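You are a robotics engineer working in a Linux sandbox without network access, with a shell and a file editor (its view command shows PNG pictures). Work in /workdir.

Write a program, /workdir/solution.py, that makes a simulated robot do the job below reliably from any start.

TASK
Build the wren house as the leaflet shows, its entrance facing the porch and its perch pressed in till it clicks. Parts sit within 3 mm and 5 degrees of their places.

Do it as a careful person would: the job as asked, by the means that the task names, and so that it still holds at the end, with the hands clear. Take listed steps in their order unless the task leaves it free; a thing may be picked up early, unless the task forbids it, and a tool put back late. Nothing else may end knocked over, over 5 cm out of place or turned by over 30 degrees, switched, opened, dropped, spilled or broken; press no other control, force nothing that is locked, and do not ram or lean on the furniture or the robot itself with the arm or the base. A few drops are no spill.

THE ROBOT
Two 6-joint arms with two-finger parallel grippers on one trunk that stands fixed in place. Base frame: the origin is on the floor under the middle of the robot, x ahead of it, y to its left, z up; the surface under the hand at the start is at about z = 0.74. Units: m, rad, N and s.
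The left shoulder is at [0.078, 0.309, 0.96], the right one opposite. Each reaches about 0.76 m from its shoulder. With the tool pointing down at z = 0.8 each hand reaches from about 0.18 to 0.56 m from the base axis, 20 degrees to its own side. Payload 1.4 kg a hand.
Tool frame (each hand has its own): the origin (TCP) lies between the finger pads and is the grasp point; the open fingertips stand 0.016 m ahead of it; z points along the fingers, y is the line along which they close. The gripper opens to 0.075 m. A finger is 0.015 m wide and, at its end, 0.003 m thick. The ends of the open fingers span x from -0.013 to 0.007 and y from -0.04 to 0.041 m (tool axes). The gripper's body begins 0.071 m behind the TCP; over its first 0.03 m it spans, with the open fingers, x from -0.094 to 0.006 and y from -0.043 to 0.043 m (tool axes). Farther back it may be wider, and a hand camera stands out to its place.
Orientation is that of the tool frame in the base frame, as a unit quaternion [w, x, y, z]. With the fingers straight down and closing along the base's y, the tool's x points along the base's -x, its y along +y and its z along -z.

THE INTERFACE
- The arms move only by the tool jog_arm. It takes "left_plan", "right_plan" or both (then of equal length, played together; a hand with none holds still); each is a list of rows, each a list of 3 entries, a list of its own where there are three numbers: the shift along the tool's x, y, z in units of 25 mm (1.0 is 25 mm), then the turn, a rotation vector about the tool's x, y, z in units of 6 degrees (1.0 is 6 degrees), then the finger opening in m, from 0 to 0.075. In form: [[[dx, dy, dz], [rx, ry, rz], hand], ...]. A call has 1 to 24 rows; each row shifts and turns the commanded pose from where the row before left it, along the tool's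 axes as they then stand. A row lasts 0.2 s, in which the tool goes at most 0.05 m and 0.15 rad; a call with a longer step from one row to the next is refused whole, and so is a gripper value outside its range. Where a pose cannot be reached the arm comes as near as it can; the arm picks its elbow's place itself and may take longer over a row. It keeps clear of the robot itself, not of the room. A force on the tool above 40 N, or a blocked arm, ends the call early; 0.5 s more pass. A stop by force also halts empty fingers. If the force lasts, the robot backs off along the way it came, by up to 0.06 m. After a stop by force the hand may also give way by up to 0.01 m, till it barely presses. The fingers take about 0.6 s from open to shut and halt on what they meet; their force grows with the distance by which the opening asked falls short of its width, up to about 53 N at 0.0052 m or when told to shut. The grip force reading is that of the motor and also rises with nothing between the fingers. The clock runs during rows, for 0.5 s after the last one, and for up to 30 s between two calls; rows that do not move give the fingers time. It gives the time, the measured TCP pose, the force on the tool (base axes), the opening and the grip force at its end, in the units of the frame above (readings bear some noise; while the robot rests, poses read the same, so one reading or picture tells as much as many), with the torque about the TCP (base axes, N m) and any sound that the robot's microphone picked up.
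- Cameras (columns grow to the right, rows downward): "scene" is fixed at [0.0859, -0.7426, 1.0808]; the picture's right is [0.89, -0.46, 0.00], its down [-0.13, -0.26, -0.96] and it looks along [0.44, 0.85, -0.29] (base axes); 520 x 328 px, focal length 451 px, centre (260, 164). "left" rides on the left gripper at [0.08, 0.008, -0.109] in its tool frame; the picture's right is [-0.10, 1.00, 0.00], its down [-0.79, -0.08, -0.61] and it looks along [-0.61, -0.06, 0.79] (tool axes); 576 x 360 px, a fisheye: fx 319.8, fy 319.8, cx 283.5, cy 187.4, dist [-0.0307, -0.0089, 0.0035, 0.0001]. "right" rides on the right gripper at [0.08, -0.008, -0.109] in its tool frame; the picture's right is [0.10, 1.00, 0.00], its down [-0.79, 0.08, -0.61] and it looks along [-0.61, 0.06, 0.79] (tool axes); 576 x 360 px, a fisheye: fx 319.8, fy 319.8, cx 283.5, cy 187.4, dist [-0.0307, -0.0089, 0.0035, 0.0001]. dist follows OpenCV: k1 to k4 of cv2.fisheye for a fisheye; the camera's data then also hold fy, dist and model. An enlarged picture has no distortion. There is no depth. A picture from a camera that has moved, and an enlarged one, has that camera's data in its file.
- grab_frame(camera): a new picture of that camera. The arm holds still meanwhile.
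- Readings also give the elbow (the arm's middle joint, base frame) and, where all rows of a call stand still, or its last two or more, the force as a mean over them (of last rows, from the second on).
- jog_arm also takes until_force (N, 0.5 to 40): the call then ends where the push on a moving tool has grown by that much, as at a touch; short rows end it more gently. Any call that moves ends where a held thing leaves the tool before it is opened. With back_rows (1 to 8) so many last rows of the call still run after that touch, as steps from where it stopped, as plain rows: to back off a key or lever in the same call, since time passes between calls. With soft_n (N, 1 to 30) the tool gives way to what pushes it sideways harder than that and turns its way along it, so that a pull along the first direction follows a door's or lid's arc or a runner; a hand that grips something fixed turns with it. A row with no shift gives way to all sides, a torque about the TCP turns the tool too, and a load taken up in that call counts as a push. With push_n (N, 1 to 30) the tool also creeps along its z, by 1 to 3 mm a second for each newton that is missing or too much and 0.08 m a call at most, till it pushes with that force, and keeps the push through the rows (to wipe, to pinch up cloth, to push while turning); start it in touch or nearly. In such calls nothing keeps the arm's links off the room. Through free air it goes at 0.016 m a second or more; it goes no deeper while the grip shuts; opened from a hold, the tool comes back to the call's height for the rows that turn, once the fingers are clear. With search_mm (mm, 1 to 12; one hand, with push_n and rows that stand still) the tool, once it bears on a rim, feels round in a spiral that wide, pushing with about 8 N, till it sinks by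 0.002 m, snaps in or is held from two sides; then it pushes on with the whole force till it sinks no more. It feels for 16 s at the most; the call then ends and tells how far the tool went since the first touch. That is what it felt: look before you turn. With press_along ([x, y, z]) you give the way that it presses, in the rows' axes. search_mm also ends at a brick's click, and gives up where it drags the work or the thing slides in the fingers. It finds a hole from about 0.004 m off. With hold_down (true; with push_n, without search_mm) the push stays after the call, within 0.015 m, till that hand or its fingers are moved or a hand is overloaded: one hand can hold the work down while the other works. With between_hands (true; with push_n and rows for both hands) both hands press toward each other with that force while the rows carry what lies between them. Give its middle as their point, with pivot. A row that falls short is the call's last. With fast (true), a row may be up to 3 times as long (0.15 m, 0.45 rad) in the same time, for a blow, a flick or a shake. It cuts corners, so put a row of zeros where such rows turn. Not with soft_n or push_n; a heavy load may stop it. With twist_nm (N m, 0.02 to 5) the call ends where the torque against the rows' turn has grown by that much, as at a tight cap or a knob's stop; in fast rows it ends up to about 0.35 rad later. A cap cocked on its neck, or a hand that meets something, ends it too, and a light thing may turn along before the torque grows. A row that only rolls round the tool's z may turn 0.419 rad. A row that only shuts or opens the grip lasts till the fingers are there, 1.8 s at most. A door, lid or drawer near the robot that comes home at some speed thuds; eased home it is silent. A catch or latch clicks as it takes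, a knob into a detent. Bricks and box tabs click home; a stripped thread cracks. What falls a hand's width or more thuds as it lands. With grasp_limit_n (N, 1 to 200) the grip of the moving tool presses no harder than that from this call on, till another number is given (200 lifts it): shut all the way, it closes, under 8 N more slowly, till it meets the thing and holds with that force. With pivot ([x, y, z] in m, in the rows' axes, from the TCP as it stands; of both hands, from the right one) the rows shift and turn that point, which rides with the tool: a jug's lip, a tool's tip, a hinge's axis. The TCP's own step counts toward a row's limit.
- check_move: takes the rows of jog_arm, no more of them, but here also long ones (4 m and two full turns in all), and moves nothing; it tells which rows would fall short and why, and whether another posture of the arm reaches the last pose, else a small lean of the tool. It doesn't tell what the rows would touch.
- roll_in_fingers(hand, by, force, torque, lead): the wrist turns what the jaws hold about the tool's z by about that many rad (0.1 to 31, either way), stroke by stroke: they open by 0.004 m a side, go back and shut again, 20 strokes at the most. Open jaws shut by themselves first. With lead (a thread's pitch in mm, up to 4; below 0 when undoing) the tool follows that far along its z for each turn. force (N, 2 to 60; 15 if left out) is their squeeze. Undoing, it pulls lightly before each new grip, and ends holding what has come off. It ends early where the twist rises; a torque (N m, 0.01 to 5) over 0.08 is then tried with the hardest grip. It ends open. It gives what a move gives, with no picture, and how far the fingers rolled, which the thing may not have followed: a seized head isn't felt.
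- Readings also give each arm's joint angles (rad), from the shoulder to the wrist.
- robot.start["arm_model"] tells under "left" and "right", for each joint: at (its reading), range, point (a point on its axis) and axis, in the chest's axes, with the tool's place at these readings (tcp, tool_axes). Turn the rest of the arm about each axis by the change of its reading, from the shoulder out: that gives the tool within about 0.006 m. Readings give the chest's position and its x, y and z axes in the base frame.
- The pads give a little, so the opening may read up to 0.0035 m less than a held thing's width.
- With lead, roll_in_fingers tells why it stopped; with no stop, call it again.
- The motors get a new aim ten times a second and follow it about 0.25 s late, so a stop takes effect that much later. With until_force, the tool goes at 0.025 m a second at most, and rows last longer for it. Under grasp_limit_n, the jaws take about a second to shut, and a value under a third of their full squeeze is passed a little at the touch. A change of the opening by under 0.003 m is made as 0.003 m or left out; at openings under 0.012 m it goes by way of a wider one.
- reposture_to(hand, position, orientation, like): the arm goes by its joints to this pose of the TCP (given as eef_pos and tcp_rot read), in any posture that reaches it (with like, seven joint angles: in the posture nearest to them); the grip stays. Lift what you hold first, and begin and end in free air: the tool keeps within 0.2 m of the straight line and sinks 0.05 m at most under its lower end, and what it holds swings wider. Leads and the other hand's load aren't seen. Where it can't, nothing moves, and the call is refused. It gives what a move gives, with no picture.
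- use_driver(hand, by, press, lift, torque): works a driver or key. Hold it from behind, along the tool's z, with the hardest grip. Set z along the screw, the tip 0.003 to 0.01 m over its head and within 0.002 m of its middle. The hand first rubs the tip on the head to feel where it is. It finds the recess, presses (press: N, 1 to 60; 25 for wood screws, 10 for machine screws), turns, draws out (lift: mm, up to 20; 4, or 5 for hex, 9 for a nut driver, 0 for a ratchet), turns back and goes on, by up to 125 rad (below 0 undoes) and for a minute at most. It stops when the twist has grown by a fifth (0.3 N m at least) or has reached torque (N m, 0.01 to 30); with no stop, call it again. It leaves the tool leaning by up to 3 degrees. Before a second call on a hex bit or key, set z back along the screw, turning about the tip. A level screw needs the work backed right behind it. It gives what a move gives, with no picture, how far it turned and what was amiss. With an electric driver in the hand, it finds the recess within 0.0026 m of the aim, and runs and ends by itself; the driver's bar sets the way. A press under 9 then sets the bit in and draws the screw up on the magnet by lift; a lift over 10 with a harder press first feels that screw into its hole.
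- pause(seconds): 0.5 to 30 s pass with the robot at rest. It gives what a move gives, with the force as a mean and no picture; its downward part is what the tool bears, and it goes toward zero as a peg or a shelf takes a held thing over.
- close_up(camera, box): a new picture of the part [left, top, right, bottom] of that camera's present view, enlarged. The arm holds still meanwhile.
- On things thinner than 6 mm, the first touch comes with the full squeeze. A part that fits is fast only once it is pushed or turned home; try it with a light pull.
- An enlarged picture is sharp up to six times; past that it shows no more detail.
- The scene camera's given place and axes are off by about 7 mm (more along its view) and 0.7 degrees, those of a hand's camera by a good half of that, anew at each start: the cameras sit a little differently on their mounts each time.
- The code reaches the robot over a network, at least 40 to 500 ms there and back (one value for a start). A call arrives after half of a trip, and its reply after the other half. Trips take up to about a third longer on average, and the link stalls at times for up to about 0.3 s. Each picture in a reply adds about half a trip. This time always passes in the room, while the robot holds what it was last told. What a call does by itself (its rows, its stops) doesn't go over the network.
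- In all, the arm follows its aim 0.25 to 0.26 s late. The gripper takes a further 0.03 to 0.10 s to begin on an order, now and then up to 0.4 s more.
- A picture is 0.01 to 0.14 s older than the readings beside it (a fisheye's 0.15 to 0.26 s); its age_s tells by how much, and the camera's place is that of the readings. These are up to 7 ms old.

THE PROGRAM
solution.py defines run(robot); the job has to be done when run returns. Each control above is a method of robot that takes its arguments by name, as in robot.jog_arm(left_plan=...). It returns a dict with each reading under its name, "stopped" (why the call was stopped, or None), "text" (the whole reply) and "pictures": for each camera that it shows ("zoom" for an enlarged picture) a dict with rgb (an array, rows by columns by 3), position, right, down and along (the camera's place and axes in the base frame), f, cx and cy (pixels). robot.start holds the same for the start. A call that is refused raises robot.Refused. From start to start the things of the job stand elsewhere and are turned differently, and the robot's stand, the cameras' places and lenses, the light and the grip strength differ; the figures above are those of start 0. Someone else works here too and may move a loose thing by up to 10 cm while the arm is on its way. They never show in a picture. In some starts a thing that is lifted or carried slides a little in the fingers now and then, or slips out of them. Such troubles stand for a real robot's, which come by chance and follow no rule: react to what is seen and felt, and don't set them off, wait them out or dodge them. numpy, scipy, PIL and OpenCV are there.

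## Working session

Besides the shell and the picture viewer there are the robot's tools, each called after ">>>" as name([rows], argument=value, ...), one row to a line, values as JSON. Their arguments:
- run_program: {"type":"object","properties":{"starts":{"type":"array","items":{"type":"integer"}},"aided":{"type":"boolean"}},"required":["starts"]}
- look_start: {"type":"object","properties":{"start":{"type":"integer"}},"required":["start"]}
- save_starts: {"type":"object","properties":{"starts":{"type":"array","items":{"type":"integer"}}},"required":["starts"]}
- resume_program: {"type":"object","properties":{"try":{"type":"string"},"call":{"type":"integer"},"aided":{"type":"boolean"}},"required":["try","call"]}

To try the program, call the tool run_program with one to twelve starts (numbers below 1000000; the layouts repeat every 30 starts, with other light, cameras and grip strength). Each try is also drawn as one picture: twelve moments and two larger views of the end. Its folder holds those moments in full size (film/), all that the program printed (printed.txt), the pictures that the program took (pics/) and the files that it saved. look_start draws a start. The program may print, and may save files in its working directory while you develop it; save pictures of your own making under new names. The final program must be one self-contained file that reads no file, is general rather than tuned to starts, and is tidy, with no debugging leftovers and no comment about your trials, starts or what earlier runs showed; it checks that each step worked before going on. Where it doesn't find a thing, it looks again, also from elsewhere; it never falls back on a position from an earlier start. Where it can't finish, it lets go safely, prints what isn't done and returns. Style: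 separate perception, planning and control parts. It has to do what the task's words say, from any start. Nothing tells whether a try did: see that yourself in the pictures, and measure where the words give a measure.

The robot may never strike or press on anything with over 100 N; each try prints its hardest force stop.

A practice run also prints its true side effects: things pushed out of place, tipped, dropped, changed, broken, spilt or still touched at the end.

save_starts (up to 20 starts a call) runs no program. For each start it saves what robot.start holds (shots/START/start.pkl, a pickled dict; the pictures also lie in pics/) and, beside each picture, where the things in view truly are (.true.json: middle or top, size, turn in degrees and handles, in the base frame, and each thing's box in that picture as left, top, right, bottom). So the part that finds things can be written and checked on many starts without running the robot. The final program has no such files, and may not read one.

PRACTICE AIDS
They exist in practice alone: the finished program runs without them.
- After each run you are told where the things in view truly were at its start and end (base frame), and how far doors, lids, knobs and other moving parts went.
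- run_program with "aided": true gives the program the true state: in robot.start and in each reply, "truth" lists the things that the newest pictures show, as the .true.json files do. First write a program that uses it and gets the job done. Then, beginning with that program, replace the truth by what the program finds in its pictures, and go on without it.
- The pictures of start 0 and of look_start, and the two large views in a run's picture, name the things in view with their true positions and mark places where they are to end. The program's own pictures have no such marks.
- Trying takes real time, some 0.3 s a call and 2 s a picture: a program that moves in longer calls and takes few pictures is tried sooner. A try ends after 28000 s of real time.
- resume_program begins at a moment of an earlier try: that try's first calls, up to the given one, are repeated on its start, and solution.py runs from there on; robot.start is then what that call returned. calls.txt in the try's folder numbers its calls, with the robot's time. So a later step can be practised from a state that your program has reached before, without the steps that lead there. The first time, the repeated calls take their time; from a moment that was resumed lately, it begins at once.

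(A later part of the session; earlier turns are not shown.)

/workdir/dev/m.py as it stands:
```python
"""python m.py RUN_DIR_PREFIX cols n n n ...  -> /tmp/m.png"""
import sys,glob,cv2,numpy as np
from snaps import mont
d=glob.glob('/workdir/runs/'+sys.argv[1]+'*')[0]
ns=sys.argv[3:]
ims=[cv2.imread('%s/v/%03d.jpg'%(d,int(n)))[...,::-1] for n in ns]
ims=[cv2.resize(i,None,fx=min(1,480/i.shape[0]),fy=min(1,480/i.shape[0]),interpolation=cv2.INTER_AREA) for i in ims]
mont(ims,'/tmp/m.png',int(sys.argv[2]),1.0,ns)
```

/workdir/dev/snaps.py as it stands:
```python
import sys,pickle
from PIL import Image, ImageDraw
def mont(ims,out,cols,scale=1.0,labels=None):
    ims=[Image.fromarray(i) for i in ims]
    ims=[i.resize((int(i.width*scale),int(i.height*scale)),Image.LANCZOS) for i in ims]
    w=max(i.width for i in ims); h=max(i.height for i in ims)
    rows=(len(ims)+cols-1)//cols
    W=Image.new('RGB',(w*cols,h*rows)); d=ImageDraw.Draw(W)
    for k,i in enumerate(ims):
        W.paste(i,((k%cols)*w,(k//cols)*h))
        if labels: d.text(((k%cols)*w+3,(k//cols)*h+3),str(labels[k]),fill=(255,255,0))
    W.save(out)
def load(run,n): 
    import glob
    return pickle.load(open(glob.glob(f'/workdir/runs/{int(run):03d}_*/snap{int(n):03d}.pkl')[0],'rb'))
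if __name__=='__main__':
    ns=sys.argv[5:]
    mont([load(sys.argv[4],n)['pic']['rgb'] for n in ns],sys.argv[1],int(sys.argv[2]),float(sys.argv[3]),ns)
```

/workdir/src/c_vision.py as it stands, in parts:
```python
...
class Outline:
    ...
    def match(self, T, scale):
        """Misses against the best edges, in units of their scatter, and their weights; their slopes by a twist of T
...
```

```bash
cd /workdir; cat runs/030_start126/log.txt | cut -c1-220 | head -130
```

```text
   0.0 #1 SURVEY 
       l p[ 243.9  409.1 1004.3] lag[ 1.1 -0.9  0.7 -0.6  0.2 -0.3] F[1.7 0.7 0.1] gap 75.0   
       r p[329.8 -40.5 955.3] lag[ 0.5 -0.2 -0.3  0.3  0.1  0.3] F[-1.9 -1.9 -0.4] gap 75.0   
         v002 fingers True [ 0.4  2.1 -3.1  0.1 -0.   0.3]
       r p[ 418.1 -218.5  960.3] lag[-3.4  1.  -0.3 -0.5 -0.4 -0.2] F[1.7 0.9 1.5] gap 75.0   
       r p[ 234.1 -240.7  978.9] lag[ 0.9 -0.7  1.1  0.1 -0.1 -0.2] F[ 1.  -0.1 -0.1] gap 75.0   
       r p[ 243.3 -408.2 1004.7] lag[ 1.7  1.8  0.3 -0.3  0.4  0.2] F[-0.5  0.3 -0.3] gap 75.0   
       l p[343.1 130.4 981.9] lag[ 1.9 -0.5 -1.9  0.4 -0.5  0.4] F[-2.3  1.3 -1.1] gap 75.0   
         v006 fingers True [-6.6 -4.3  4.8 -0.  -0.   0.1]
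       l p[394.3 341.8 981.4] lag[ 0.7  1.8 -1.4 -0.6  0.1  0. ] F[-1.7 -0.4  0.1] gap 75.0   
       l p[250.6 339.6 995.5] lag[-0.6 -0.4 -0.5 -0.2 -0.3  0. ] F[1.8 0.3 0.4] gap 75.0   
         v007l search floor ok 0.99/457  s-1
         v001r sight floor ok 0.98/424 [  6.5  -7.7 -15.8   1.1   2.   -1.7] s3
         v003r sight floor ok 1.00/437 [ 2.5  2.5 -4.  -0.4  0.3  0.1] s5
         v004r sight floor ok 0.99/252 [ 2.7 -1.7  2.2 -0.  -0.3 -0.1] s1
         v005l sight floor ok 1.00/440 [ 1.5  1.2  1.2 -0.2 -0.2  0.3] s3
         v008l sight floor ok 1.00/236 [ 0.4  0.4  0.7  0.  -0.1 -0. ] s0
         v007l search rack ok 0.93/727  s-1
         v005l sight rack ok 0.92/565 [-0.1 -0.  -1.2 -0.1 -0.1  0.3] s4
         v008l sight rack ok 0.88/487 [-0.9  0.8  1.4  0.1  0.1 -0. ] s1
         v003r sight rack ok 0.86/547 [ 0.7 -1.8 -1.4  0.  -0.1  0.2] s1
         v004r sight rack ok 0.88/617 [ 1.2  2.7  1.   0.1  0.  -0.1] s1
         v003r search roof panel ok 0.94/235  s-1
         v001r sight roof panel ok 0.79/176 [-1.1 -0.4 -0.5 -0.  -0.1  0. ] s1
         v004r sight roof panel ok 0.90/238 [-0.8 -1.2  0.9 -0.1  0.  -0.2] s1
         v005l sight roof panel ok 0.78/59 [-2.7  1.2  1.8  0.   0.3 -0.1] s2
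         v007l sight roof panel ok 1.00/37 [ 1.   2.1 -2.4  0.2 -0.2 -0. ] s1
         v008l sight roof panel ok 0.95/227 [ 0.8 -0.7 -0.7  0.  -0.   0.1] s0
         v003r search roof panel ok 0.98/199  s-1
         v001r sight roof panel ok 0.90/233 [-1.3  2.7  0.7  0.2  0.  -0.1] s2
         v004r sight roof panel ok 0.94/109 [ 1.3  0.3 -0.3 -0.  -0.  -0.1] s1
         v005l sight roof panel ok 0.78/176 [ 1.3  0.6  0.9  0.  -0.2  0.2] s3
         v007l sight roof panel ok 0.93/248 [ 0.6 -2.4 -1.  -0.2  0.  -0.1] s1
         v008l sight roof panel ok 0.78/209 [-0.9  1.2  0.4  0.1  0.   0.1] s0
         v001r search ridge beam ok 0.97/177  s-1
         v003r sight ridge beam ok 0.95/172 [-1.7 -0.2 -0.2  0.   0.1  0.1] s1
         v004r sight ridge beam ok 0.99/147 [ 0.7 -1.6  0.5 -0.1 -0.1 -0.1] s1
         v005l sight ridge beam ok 0.89/161 [-1.1 -1.4  0.7 -0.1  0.1  0. ] s1
         v007l sight ridge beam ok 0.77/56 [-3.5  3.2 -0.4  0.2  0.2 -0.2] s4
         v008l sight ridge beam ok 0.94/187 [ 4.1 -1.4 -0.3 -0.1 -0.3  0.2] s1
         v001r search_wide tray ok 0.90/363  s1
         v001r search_wide leaflet ok 0.86/343  s1
         v001r sight tray ok 0.80/57 [-0.3  1.1 -0.6 -0.1  0.  -0.2] s0
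         v003r sight tray ok 0.99/97 [ 0.3 -1.4 -0.3 -0.  -0.1 -0. ] s1
         v004r sight tray ok 0.94/221 [ 0.8  1.3  0.4  0.   0.  -0. ] s1
         v005l sight tray ok 0.74/148 [ 1.3 -0.6  1.  -0.1 -0.2  0. ] s1
         v007l sight tray ok 0.70/26 [-0.6 -2.4 -1.8 -0.2  0.1 -0.1] s1
         v008l sight tray ok 0.69/43 [-0.3  1.3  0.2  0.   0.   0.1] s1
         v003r search perch ok 0.86/126  s-1
  23.8 #17 LAY_FLOOR 
  23.8 #17 TAKE floor grip[-65.2   0.    4.  127.3 127.3  -0. ]
       l p[ 251.6  339.8 1002.4] lag[-0.2 -0.7  0.1  0.4 -0.1 -0.1] F[-1.1 -0.2 -0.7] gap 26.8   
       l p[456.  107.6 797.2] lag[-0.7 -1.5  0.7  0.2  0.2  0.1] F[-2.1  2.1  0.4] gap 26.8   
         v009l sight floor ok 0.98/423 [-1.2  1.9  0.1 -0.7  0.1  0.1] s8
       l p[458.4 107.4 767. ] lag[-1.6  0.8 -0.  -0.4 -0.2  0. ] F[-0.1 -0.8  0.7] gap 26.8   
         v010l sight floor ok 0.97/383 [-0.8 -0.4 -0.  -0.1  0.2 -0.1] s3
       l p[458.9 107.8 761.1] lag[-1.2  1.5  1.   0.3  0.2 -0.2] F[-2.9  0.8  0.2] gap 26.8   
       l p[456.  109.9 759.8] lag[ 1.6 -0.8  2.2  0.3  0.6  0.3] F[ 2.6 -1.  -0.4] gap 26.8   
       l p[456.7 108.5 761.5] lag[-0.1 -0.5  0.5 -0.2 -0.3  0.3] F[ 1.3 -1.5  0.3] gap 26.8   
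       l p[457.3 108.8 761.5] lag[ 0.2  0.6  0.  -0.1 -0.3 -0.2] F[ 2.2 -2.3 -0.1] gap 19.2   
       l p[354.2  77.5 762.5] lag[-0.5  0.7 -0.5 -0.1 -0.   0.3] F[ 1.   0.  -0.4] gap 19.2   
  52.6 #27 RELEASE floor 
       l p[354.2  77.3 762.7] lag[-0.1 -0.1 -0.2  0.  -0.   0. ] F[ 1.2 -0.8 -1.6] gap 27.2   
  53.8 #28 WITHDRAW left 
       l p[354.   77.  799.5] lag[-0.2 -0.3 -0.8 -0.1 -0.3 -0.2] F[-0.5 -0.2 -0.5] gap 27.2   
         v011l sight floor ok 0.98/419 [-1.1  0.4  0.5 -0.2  0.7  0.3] s0
  55.6 #30 FETCH plain gable
  55.6 #30 TAKE plain gable grip[  -0.    -6.3  143.3 -107.3  107.3   33.8]
       l p[354.6  76.8 800. ] lag[-0.7  0.4 -0.2 -0.1 -0.   0. ] F[ 0.4 -0.2 -0.8] gap 27.2   
       l p[592.7 359.5 948.9] lag[-1.3  1.7 -5.1 -0.6 -0.3  0.1] F[-1.3  0.1 -0.2] gap 27.2   
         v012l sight rack ok 0.93/162 [-1.7 -1.9  1.2 -0.2  0.2  0. ] s2
       l p[596.5 357.3 913.1] lag[-1.6 -1.2  1.3  0.3 -0.3 -0. ] F[0.3 0.  0.4] gap 27.2   
         v013l sight rack ok 0.93/284 [-0.6 -0.3  0.6 -0.2  0.  -0.1] s3
       l p[596.7 357.6 906.9] lag[-0.8 -0.7  2.   0.1 -0.1 -0. ] F[-0.8  0.   1. ] gap 27.2   
       l p[594.6 357.9 906.6] lag[ 1.1 -0.1  1.1 -0.1  0.2 -0. ] F[2.9 1.1 1. ] gap 27.2   
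       l p[594.3 357.4 907.6] lag[ 0.7 -0.6  0.1  0.1  0.2 -0. ] F[ 2.4  0.  -1.1] gap 27.2   
       l p[594.2 357.4 907.7] lag[ 0.   0.1 -0.1  0.  -0.3  0.1] F[2.9 0.6 0.3] gap 4.8   
  69.1 #39 WITHDRAW left
       l p[592.7 357.4 942.5] lag[ 2.   0.1  0.2 -0.   0.   0. ] F[ 0.2  0.1 -1.4] gap 4.8   
  70.7 #40 DELIVER plain gable
       l p[382.  162.3 934.3] lag[ 0.   0.  -2.6 -0.3  0.   0.1] F[ 0.5 -0.4 -0.6] gap 4.8   
         v014l sight plain gable ok 0.91/193 [ 0.3  1.2 -0.1  0.  -0.   0. ] s0
  75.2 #42 WATCH right plain gable
       r p[ 274.1   51.9 1035.5] lag[-0.5  1.1 -2.6  0.2 -0.7 -0.1] F[-0.5  0.4  0.9] gap 75.0   
         v015r sight floor ok 1.00/414 [-0.9  0.9  1.3  0.4 -0.1 -0.3] s5
         v015r sight plain gable ok 0.85/190 [ 1.   1.1 -0.2 -0.3 -0.1 -0. ] s3
         v016l sight plain gable ok 0.92/197 [ 0.   0.1  0.1  0.1 -0.   0. ] s0
       l p[382.6 161.4 922.7] lag[-1.1  0.2  0.   0.3 -0.1  0.1] F[0.4 0.4 0.8] gap 4.8   
  82.7 #46 INSERT  
         v017r sight floor ok 0.99/407 [-0.   0.   0.2  0.1 -0.  -0. ] s1
         v017r sight plain gable ok 0.81/176 [ 0.3  0.2  0.2  0.  -0.1 -0. ] s0
         v018l sight plain gable ok 0.91/194 [-0.  -0.1  0.  -0.  -0.   0. ] s0
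       l p[382.8 161.  917.1] lag[0.2 0.2 2.3 0.1 0.2 0.3] F[0.1 0.5 0.5] gap 4.8   
       l p[382.2 161.  918.4] lag[-0.3 -0.3  1.1  0.1  0.   0.1] F[ 1.6  0.  -0.2] gap 4.8   
       l p[381.8 161.6 919.2] lag[-0.2 -0.3 -0.  -0.   0.  -0.2] F[ 0.8 -0.3 -2.1] gap 4.8   
       l p[382.7 162.3 903.1] lag[-1.2  0.9 -1.6 -0.2 -0.2 -0. ] F[0.9 0.3 4.8] gap 4.8 U  
   => depth 13.8 of 14 offsets [-1.4  0.5  0.2 -1.4  0.6  0. ]
  89.5 #52 RELEASE plain gable
       l p[382.7 162.3 903.2] lag[-0. -0. -0.  0.  0. -0.] F[-0.3 -0.1  0.1] gap 18.6   
  91.1 #53 WITHDRAW left
       l p[383.1 162.3 937.9] lag[ 0.6  0.2  1.1 -0.1 -0.3  0.1] F[ 0.4  0.2 -1.5] gap 18.6   
  93.0 #54 CHECK plain gable  
         v019r sight floor ok 1.00/408 [ 0.1  0.   0.1  0.  -0.  -0. ] s0
         v019r sight plain gable ok 0.88/199 [ 0.7 -0.3  1.4 -0.2 -0.   0.1] s1
         v020l sight plain gable ok 0.91/171 [-0.4 -1.4 -1.1 -0.1  0.1  0.1] s3
   => placed plain gable [ 0.2 -0.5  0.9 -0.2  0.   0.1]
  93.0 #56 FETCH wall
  93.0 #56 TAKE wall grip[   0.   -0.   82. -180.    0.    0.]
       r p[ 243.8 -409.6 1004.9] lag[ 1.2  0.4  0.5  0.1 -0.2 -0.1] F[ 1.2 -0.7  0.5] gap 75.0   
       l p[384.  161.8 939.3] lag[ 0. -0.  0. -0. -0.  0.] F[-0.7 -0.2 -0.4] gap 18.6   
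       l p[387.5 333.9 895.2] lag[-0.6 -0.2  0.3 -0.3 -0.1  0.2] F[-0.7 -0.7  0.6] gap 18.6   
       l p[387.5 334.  895.2] lag[-0.7 -0.2  0.3 -0.3 -0.1  0.2] F[-1.1 -0.2 -0.3] gap 18.6   
       l p[387.6 334.4 894.4] lag[-0.4 -0.2  0.7 -0.1 -0.1 -0.1] F[-1.9 -0.4 -0.3] gap 33.6   
         v021l sight rack ok 0.96/547 [-3.   1.1  0.9  0.1  0.4  0.1] s5
       l p[388.  332.6 851.5] lag[ 0.7 -0.2  1.5 -0.3 -0.  -0. ] F[ 0.1 -0.4  0.5] gap 33.6   
         v022l sight rack ok 0.96/463 [ 1.1  0.8  0.3  0.1  0.  -0.1] s6
       l p[386.3 333.  846.7] lag[-0.1  1.4  1.2 -0.3 -0.1 -0.2] F[-0.2 -1.   1.2] gap 33.6   
       l p[388.8 332.6 847.4] lag[ 0.6 -1.1  0.4  0.5  0.   0. ] F[ 1.   0.5 -0.1] gap 33.6   
       l p[387.5 333.8 848.1] lag[-0.8  0.1 -0.2 -0.  -0.5  0.1] F[ 0.1 -0.4 -0.2] gap 33.6   
       l p[387.1 333.8 847.8] lag[-0.   0.4  0.3 -0.2 -0.   0. ] F[0.2 0.2 1.3] gap 9.0   
 115.0 #68 WITHDRAW left
       l p[387.2 333.7 883.9] lag[-0.   0.3  0.  -0.2  0.  -0.1] F[-0.1  0.  -1.3] gap 9.0   
 116.8 #69 DELIVER wall
       l p[395.3  70.6 942.2] lag[-17.6  15.9 -69.6  -0.4  -7.9 -34. ] F[0.2 0.6 0.4] gap 9.0   
       l p[373.5  76.8 870.8] lag[-0.6  0.8  1.7 -0.3 -0.1 -0.4] F[-0.5  0.5  0.4] gap 9.0   
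         v023l sight floor ok 0.92/358 [-1.2  1.2 -0.7  0.   0.2  0. ] s4
         v023l sight wall FAIL 0.74/52  
 127.9 #72 WATCH right wall
       r p[217.7  10.1 928.4] lag[-1.7  0.4 -0.5 -0.2 -0.2  0.2] F[-0.1 -1.9 -1.1] gap 75.0   
         v024r sight floor ok 0.93/484 [-0.7  1.8 -0.6  0.7  0.3 -0.3] s5
```

```bash
cd /workdir; sed -n 130,185p runs/030_start126/log.txt | cut -c1-240; cd dev; python m.py 030_start126 3 22 23 24 25 26 27
```

```text
         v024r sight floor ok 0.93/484 [-0.7  1.8 -0.6  0.7  0.3 -0.3] s5
         v024r sight wall ok 0.78/99 [-1.4  0.   0.4  0.  -0.7  0.5] s2
         v025l sight floor ok 0.97/376 [ 0.1 -0.   0.  -0.1 -0.   0. ] s1
         v025l sight wall ok 0.77/68 [-34.9  -0.2  22.8  -1.2  12.6  -1.4] s1130
 133.1 #75 DELIVER wall
       r p[ 242.3 -409.  1005.2] lag[ 3.1  0.9 -0.  -0.5 -0.3  0.1] F[0.1 0.3 0.3] gap 75.0   
       l p[364.6  92.  853.7] lag[-7.8  0.7 -0.1 -0.2 -2.3  0.3] F[ 0.1 -0.9  0.5] gap 9.0   
         v026l sight floor FAIL 0.43/194  
         v026l sight wall ok 0.66/62 [ 0.5 -0.2  1.  -0.2 -0.4  0.1] s1
 141.2 #78 WATCH right wall
       r p[ 328.7 -155.7  976.9] lag[-0.9  1.9 -0.3 -0.5 -0.2 -0.3] F[-0.4  0.6  0.1] gap 75.0   
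         v027r sight floor ok 0.72/285 [-2.  14.3 -1.2  0.5 -0.1 -3.8] s472
         v027r sight wall FAIL 0.64/85  
         v028l sight floor ok 0.54/271 [-0.8  3.5  0.5  0.3  0.1  0.3] s5
         v028l sight wall ok 0.68/65 [ 0.3 -0.1  0.5 -0.1 -0.2  0. ] s0
       l p[349.9 112.9 848.7] lag[-5.  -1.1 -8.7 -0.5 -1.6  0. ] F[ 2.9 -9.1 17.3] gap 9.0   
 147.9 #82 INSERT  
         v029r sight floor ok 0.78/314 [-2.4 21.1  0.  -0.   0.2 -1. ] s3287
         v029r sight wall FAIL 0.26/29  
         v030l sight floor FAIL 0.53/252  
         v030l sight wall ok 0.67/64 [ 0.1 -0.1  0.4 -0.1 -0.   0.1] s0
!! the wall has slid in the fingers
 147.9 #84 WITHDRAW left
       l p[349.9 113.3 851.5] lag[-1.2  0.7  5.3  0.5 -0.1  0.7] F[-1.5 -2.5 -2.2] gap 9.0   
 150.4 #85 WITHDRAW right
 150.4 #85 DELIVER wall
       r p[ 242.6 -409.7 1003.7] lag[ 2.   0.   1.5 -0.3  0.3  0.2] F[-0.8  0.1 -1. ] gap 75.0   
       l p[342.5 125.5 851.5] lag[-6.9  0.  -1.4  0.4 -1.4  1.6] F[ 2.4 -7.4  2.9] gap 9.0   
         v031l sight floor FAIL 0.36/168  
         v031l sight wall ok 0.65/61 [-0.3 -0.3  0.5 -0.2  0.5 -0.1] s2
 155.0 #88 WATCH right wall
       r p[270.1 -46.6 926.3] lag[ 2.5  3.8 -0.2 -0.5  0.1 -0. ] F[0.6 0.7 0.6] gap 75.0   
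         v032r sight floor FAIL 0.53/213  
         v032r sight wall FAIL 0.40/55  
         v033l sight floor FAIL 0.39/186  
         v033l sight wall ok 0.70/62 [ 0.3 -0.1  0.2 -0.1 -0.1 -0.1] s1
!! the floor is not seen where it should be
 159.5 #91 WITHDRAW left
       l p[345.4 127.5 911.8] lag[-1.2  4.1  3.6 -0.5  1.4 -0. ] F[ 1.2 -1.5 -3.1] gap 9.0   
 163.0 #92 WITHDRAW right
 163.0 #92 FIND floor
         v034r sight rack FAIL 0.35/33  
         v034r sight tray ok 0.91/127 [ 2.6  0.4  1.   0.  -0.2 -0.3] s6
         v034r search floor FAIL 0.36/133  
       l p[ 230.4  412.7 1033.4] lag[ 14.5   2.8 -28.4  -3.8   1.4  -1.4] F[1.2 1.  0.1] gap 9.0   
       l p[ 244.3  409.  1005.7] lag[ 0.7 -1.  -0.7 -0.  -0.   0. ] F[-0.5 -0.7 -0.1] gap 9.0   
       r p[343.1  36.2 876.8] lag[-0.8 -1.9 -0.6  0.2  0.   0.3] F[-1.9 -0.9  0.6] gap 75.0   
         v035r sight rack ok 0.53/58 [-1.6  0.   1.8  0.1  0.2  0. ] s2
         v035r sight tray ok 0.93/25 [ 1.   0.1  0.4  0.  -0.1 -0. ] s1
         v035r search floor ok 0.97/597 [-14.5  18.9   1.    0.2   0.1  -6.9] s-1
         v036r sight floor ok 0.95/609 [-0.1 -0.   0.2  0.   0.1  0.2] s3
 174.2 #98 DELIVER wall
       r p[ 245.4 -407.4 1005.2] lag[-0.3  2.3  0.4 -0.5 -0.5  0.3] F[-0.4  1.2 -0.8] gap 75.0   
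       l p[315.7 148.  855.7] lag[ 1.7 -2.6 -4.2  0.5 -0.1 -0.2] F[ 0.7 -3.7 11.6] gap 9.0   
         v037l sight floor ok 0.87/420 [ 1.5  1.4  1.8 -0.6  2.6 -0.7] s200
         v037l sight wall ok 0.90/102 [ 36.    2.8 -16.5   1.7 -11.5   0.5] s193
```

View /tmp/m.png

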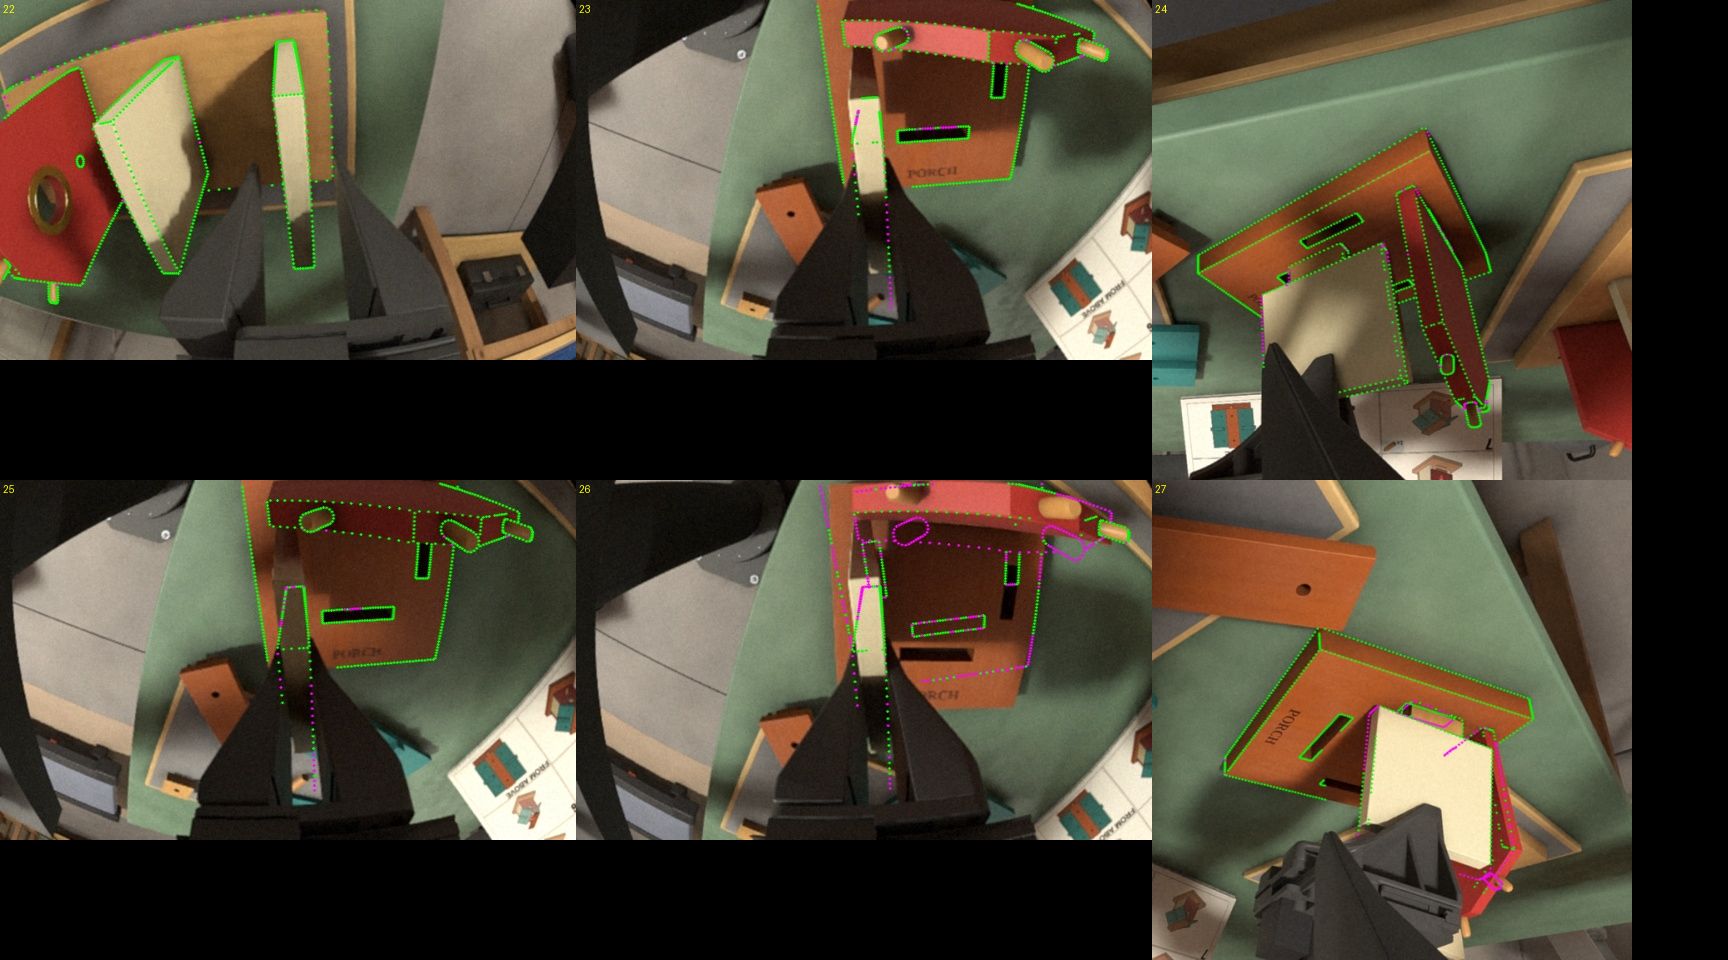

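```bash
cd /workdir; cat > dev/jumps.py <<'E'
import sys,glob,re
for d in sorted(sum((glob.glob('/workdir/runs/'+p+'*') for p in sys.argv[1:]),[])):
    last=''
    for l in open(d+'/log.txt'):
        l=re.sub(' +',' ',l.strip())
        if re.match(r'[\d.]+ #',l): last=' '.join(l.split()[2:5])
        m=re.match(r'v(\d+)(\w) sight (.*) (ok|FAIL) ([\d.]+)/(\d+) *(\[.*\])? *(s-?\d+)?',l)
        if m and last.split()[0] not in('SURVEY','FIND'):
            s=int(m[8][1:]) if m[8] else 0
            if (m[4]=='FAIL' or s>25) and m[3] not in ('tray',): print(d.split('/')[-1][4:],last[:22].ljust(22),l[:110].replace('sight ',''))
E
python dev/jumps.py 030 | grep -v "^start126"
```

```text
start124 WATCH right entrance   v042r entrance gable ok 0.92/128 [-11.8 0.5 -5. -0. 3.2 0.3] s30
start127 WATCH right roof       v058l roof panel ok 0.81/164 [ 0.4 -0.3 -1.5 -2. -0.2 -0.2] s54
start127 INSERT                 v060l roof panel ok 0.77/136 [-0.2 -0.4 -0.4 -1. 0. 0.2] s35
start127 CHECK roof panel       v061r floor ok 0.62/305 [-0.8 -0.1 2.7 0.3 -2.7 -1.1] s364
start127 CHECK roof panel       v061r roof panel FAIL 0.35/78
start127 CHECK roof panel       v062l roof panel FAIL 0.39/70
start127 WATCH left roof        v063l floor ok 0.86/604 [ 2.8 0.9 -1.7 -0.3 2.5 1.3] s276
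start127 WATCH right ridge      v067r floor ok 0.88/624 [-1.8 -2.1 -1.1 0.1 -0.2 -0.4] s31
start129 WATCH right wall       v024r wall FAIL 0.74/106
start129 WATCH right wall       v025l wall ok 0.86/49 [-28.1 0.3 -5.3 0.5 24.2 -0.5] s111
start129 LAY_DOWN wall          v026l wall FAIL 0.58/39
start129 TAKE wall grip[        v029l wall FAIL 0.72/109
start129 DELIVER perch          v090r floor ok 0.89/235 [ 5.8 1.2 -0.6 -0.1 0. 0.5] s49
start129 PRESS                  v100l floor ok 0.65/344 [-3.2 -2.7 0.6 -0.1 0.2 -0.9] s37
start129 PUSH perch             v110r floor FAIL 0.48/106
start139 TAKE perch grip[-24.8  v083r perch ok 0.78/93 [ -27.8 1.7 -1.3 0.5 1.1 -179.8] s45106
start139 TAKE perch grip[-22.8  v089r perch ok 0.99/133 [-30. 1.3 -0.6 1.8 1.6 179.4] s35141
start145 PUSH perch             v108l floor FAIL 0.63/78
start145 PUSH perch             v110l floor FAIL 0.43/65
start182 DELIVER wall           v020l wall FAIL 0.73/64
start182 DELIVER roof panel     v060l roof panel FAIL 0.70/150
start182 WATCH right roof       v062l roof panel FAIL 0.64/138
start182 INSERT                 v064l roof panel FAIL 0.64/135
start182 INSERT                 v066l roof panel FAIL 0.56/101
start182 INSERT                 v068l roof panel FAIL 0.55/123
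start182 CHECK roof panel       v069r floor ok 0.75/205 [-6.2 0.3 1.3 -0.1 -0.4 -0.2] s43
start182 CHECK roof panel       v070l floor FAIL 0.34/82
start182 CHECK roof panel       v070l roof panel FAIL 0.63/127
start182 DELIVER roof panel     v073l floor FAIL 0.73/110
start182 WATCH right roof       v074r floor ok 0.79/487 [ 5.1 -1.1 0.2 0.1 -0.1 0. ] s39
start182 WATCH right roof       v075l floor ok 0.87/118 [ 4.1 -0.7 -0.6 -0.2 -0.1 -0.1] s41
start182 INSERT                 v076r floor ok 0.81/439 [-2.8 0.7 0.5 0.3 0.4 0.1] s26
start182 TAKE perch grip[-25.7  v091r perch ok 0.86/85 [ -26.5 0.2 0.4 1.4 -1.4 -179.9] s18515
start182 TAKE perch grip[-22.8  v097r perch ok 1.00/134 [-28.2 1.9 0.3 1.7 0.1 179.8] s112916
start182 PRESS                  v110l floor ok 0.85/364 [ 2.2 -4.5 -4.4 2. -0.1 -0.2] s129
start182 PRESS                  v112r floor ok 0.96/45 [-2.2 -4.8 3.8 -1.9 0.1 -1.1] s82
```

```bash
cd /workdir; grep -n "" runs/030_start129/log.txt | sed -n '/TAKE wall/,+62p' | head -75 | cut -c1-200; cd dev; python m.py 030_start129 3 22 23 24 25 26 29
```

```text
100:  95.1 #55 TAKE wall grip[ -2.8   0.   83.    0.  165.    0. ]
101:       r p[ 243.7 -409.7 1005.4] lag[ 1.6  0.3 -0.5 -0.1  0.4 -0.1] F[ 0.3  0.4 -1.1] gap 75.1   
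102:       l p[301.8   3.6 940.8] lag[-0.1 -0.1 -0.1  0.  -0.  -0. ] F[ 0.2 -0.4 -0.3] gap 23.3   
103:       l p[233.  246.8 898.2] lag[-1.3 -0.4 -1.  -0.4 -0.4  0. ] F[ 1.6  0.2 -0.3] gap 23.3   
104:       l p[232.7 246.8 898.3] lag[-0.  -0.3 -0.1  0.1  0.  -0.1] F[-0.5  0.4 -0.6] gap 34.4   
105:         v021l sight rack ok 0.96/473 [ 0.8 -0.3  1.4  0.1 -0.1  0. ] s5
106:       l p[232.3 248.2 854.5] lag[ 0.6 -0.2 -0.8  0.   0.2  0.1] F[ 0.3 -0.7  0.6] gap 34.4   
107:         v022l sight rack ok 0.96/443 [-0.5 -0.2  0.1 -0.   0.1  0.1] s1
108:       l p[230.5 247.3 848.6] lag[-0.3 -1.9  0.2  0.1 -0.1 -0. ] F[0.9 0.1 0.8] gap 34.4   
109:       l p[232.7 247.8 847.9] lag[ 0.6  0.3  0.7 -0.2 -0.1  0.2] F[-0.8  0.   0.9] gap 34.4   
110:       l p[232.8 248.5 847.8] lag[ 0.7 -0.  -0.1  0.   0.2 -0. ] F[-1.1  0.3  0.2] gap 9.2   
111: 114.1 #65 WITHDRAW left
112:       l p[233.4 248.7 884.1] lag[ 0.1  0.4 -0.3 -0.2  0.1 -0.1] F[ 0.2  0.2 -1.6] gap 9.2   
113: 115.7 #66 DELIVER wall
114:       l p[255.9 -70.6 876.5] lag[-20.4   1.2   0.5  -0.7  -3.1  -0.7] F[ 1.3 -2.6  0.2] gap 8.9   
115:       l p[254.1 -49.8 872.2] lag[ 0.9 -0.3 -0.8  0.2 -0.1 -0.1] F[ 0.2 -1.  -0.8] gap 8.9   
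116:         v023l sight floor ok 0.96/324 [-0.3 -0.2  0.2 -0.1  0.2 -0.1] s3
117:         v023l sight wall ok 0.80/41 [15.9 -0.1  4.3 -0.3 -8.1 -0.1] s15
118: 123.9 #69 WATCH right wall
119:       r p[ 109.4 -128.7 1039.7] lag[-0.2  1.8  1.6  0.1  0.1  0.2] F[ 0.6 -0.6 -0.4] gap 75.1   
120:         v024r sight floor ok 0.91/273 [ 3.8  3.3  2.5  0.9 -0.3 -0.2] s10
121:         v024r sight wall FAIL 0.74/106  
122:         v025l sight floor ok 0.97/329 [-0.1  0.   0.1 -0.   0.   0. ] s1
123:         v025l sight wall ok 0.86/49 [-28.1   0.3  -5.3   0.5  24.2  -0.5] s111
124: 128.5 #72 DELIVER wall
125: 128.5 #72 LAY_DOWN wall 
126:       r p[ 245.4 -410.9 1005.2] lag[ 0.3 -0.3 -0.   0.   0.  -0. ] F[-0.6  0.   0.1] gap 75.1   
127:         v026l sight wall FAIL 0.58/39  
128:       l p[377.5  53.8 947.2] lag[-79.4 -28.6 -51.8  10.2 -13.2  13.1] F[ 1.4 -2.3  0.1] gap 8.9   
129:       l p[333.6  82.1 862.2] lag[ 1.5  1.  -1.5 -0.1  0.   0.6] F[-1.6  1.9 -0.6] gap 8.9   
130:         v027l sight floor ok 0.89/247 [ 0.1  0.6 -0.4  0.1  0.1  0.1] s1
131:       l p[334.6  82.1 848.4] lag[-0.6  0.6 -3.1 -0.1  0.  -0. ] F[-2.3  0.6  8.8] gap 8.9   
132:       l p[349.1  79.  845.3] lag[-15.3  -2.7   0.6  -0.3  -3.6  -0.1] F[-1.8  1.7 18.7] gap 9.2   
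133: 150.2 #79 RELEASE wall
134:       l p[340.1  79.  836.2] lag[12.6  0.1  2.4  0.5  2.7  0.4] F[-0.9  0.6  4.7] gap 22.9   
135: 151.5 #80 WITHDRAW left
136:       l p[337.2  81.6 892.8] lag[ 4.2  2.6  1.3 -0.3  0.6  0.1] F[ 0.2 -1.3 -0.5] gap 22.9   
137:         v028l sight wall ok 0.78/99 [ 2.2  0.6  1.2 -0.4  0.8 -0.1] s1
138: 153.7 #82 FETCH wall
139: 153.7 #82 TAKE wall grip[ -2.8   0.   83.    0.  165.    0. ]
140:       l p[337.1  81.8 892.7] lag[-0.4 -0.1 -0.2  0.  -0.  -0. ] F[ 0.2 -0.1 -1.1] gap 22.9   
141:       l p[352.1  81.3 885.6] lag[ 1.1 -1.   0.3  0.5  0.8 -0.4] F[-1.5  1.2 -0.2] gap 22.9   
142:       l p[352.   81.6 885.7] lag[ 0.   0.3 -0.1 -0.   0.   0.3] F[-0.5  0.1  0.3] gap 34.0   
143:         v029l sight wall FAIL 0.72/109  
144:!! the wall is not seen where it should be
145: 158.4 #86 WITHDRAW left
146: 158.4 #86 WITHDRAW right
147: 158.4 #86 FIND wall
148:         v030l sight floor ok 0.93/284 [ 0.  -0.2  0.  -0.  -0.   0. ] s0
149:         v030l sight rack ok 0.95/334 [ 0.1 -0.3 -0.  -0.  -0.  -0. ] s0
150:         v030l sight tray ok 0.71/32 [ 0.   0.6  0.3  0.1 -0.   0. ] s0
151:         v030l search wall ok 0.95/144 [  15.5   -0.8   -0.6    1.3    0.4 -179.2] s-1
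152:         v031l sight wall ok 0.75/114 [ 0.3 -0.1  0.  -0.  -0.  -0. ] s1
153: 158.4 #88 FETCH wall
154: 158.4 #88 TAKE wall grip[ -2.8   0.   83.    0.  165.    0. ]
155:       l p[302.  239.9 897.6] lag[-1.4  0.3 -0.9  0.1 -0.  -0.1] F[ 1.1 -0.3  0.2] gap 34.0   
156:         v032l sight rack ok 0.92/352 [ 0.2  0.4  0.2  0.1 -0.   0. ] s0
157:       l p[300.  243.  853.2] lag[ 1.7 -2.  -0.2  0.   0.1  0.1] F[ 0.1 -0.2  0.3] gap 34.0   
158:         v033l sight rack ok 0.93/403 [ 0.1  0.3 -0.1 -0.  -0.   0. ] s2
159:       l p[299.6 240.4 847.8] lag[-0.7 -2.1  0.8  0.2 -0.1  0.3] F[-0.1 -0.3  1. ] gap 34.0   
160:       l p[302.2 241.5 846.9] lag[ 0.7  0.4  1.3  0.2  0.2 -0. ] F[-1.3 -0.4  0.5] gap 34.0   
161:       l p[301.2 241.2 848.1] lag[ 0.1 -0.6  0.1  0.3  0.  -0.2] F[ 0.8  0.1 -1.2] gap 34.0   
162:       l p[300.4 240.6 847.9] lag[-0.6 -0.7  0.5  0.1 -0.2 -0.1] F[ 0.3  0.  -0. ] gap 9.2   
209: 209.1 #122 TAKE wall grip[   2.8   -0.    83.  -178.5    0.    23.5]
210:       l p[ 245.1  410.6 1006. ] lag[ 0.5  0.6 -0.8 -0.1  0.   0.1] F[-0.4  0.7 -0.4] gap 22.9   
211:       r p[ 138.4 -160.  1035.3] lag[ 0. -0. -0.  0.  0. -0.] F[ 0.1 -0.1  0.3] gap 33.7   
212:       r p[369.1  80.5 886.4] lag[-1.3 -0.6 -0.3  0.   0.   0.1] F[-3.  -1.5 -0.4] gap 33.7   
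213:         v043r sight wall ok 0.84/115 [ 0.2 -1.1  0.1 -0.1  0.   0.1] s1
214:       r p[366.4  82.1 841.8] lag[ 0.8  0.7  0.2 -0.2  0.  -0. ] F[ 0.6 -0.7  0.3] gap 33.7   
215:         v044r sight wall ok 0.88/134 [-0.1 -0.3  0.  -0.   0.   0. ] s0
216:       r p[368.4  80.6 836.2] lag[-1.  -0.6  1.3  0.1 -0.2 -0.1] F[0.6 0.5 1. ] gap 33.7   
217:       r p[366.8  82.3 839.4] lag[-0.3  1.1 -2.3 -0.   0.1  0.1] F[-0.4 -1.6 -0.4] gap 33.7   
218:       r p[366.8  80.  836.1] lag[ 0.6 -1.3  0.9  0.2  0.1 -0. ] F[1.4 2.1 0.6] gap 33.7   
219:       r p[366.6  81.9 837.7] lag[ 0.3  0.7 -0.6 -0.3  0.   0.2] F[-0.7 -1.8 -0.3] gap 33.7   
220:       r p[366.   81.9 837.3] lag[ 0.7  0.   0.2 -0.1 -0.1  0. ] F[1.4 2.  0.2] gap 9.2   
```

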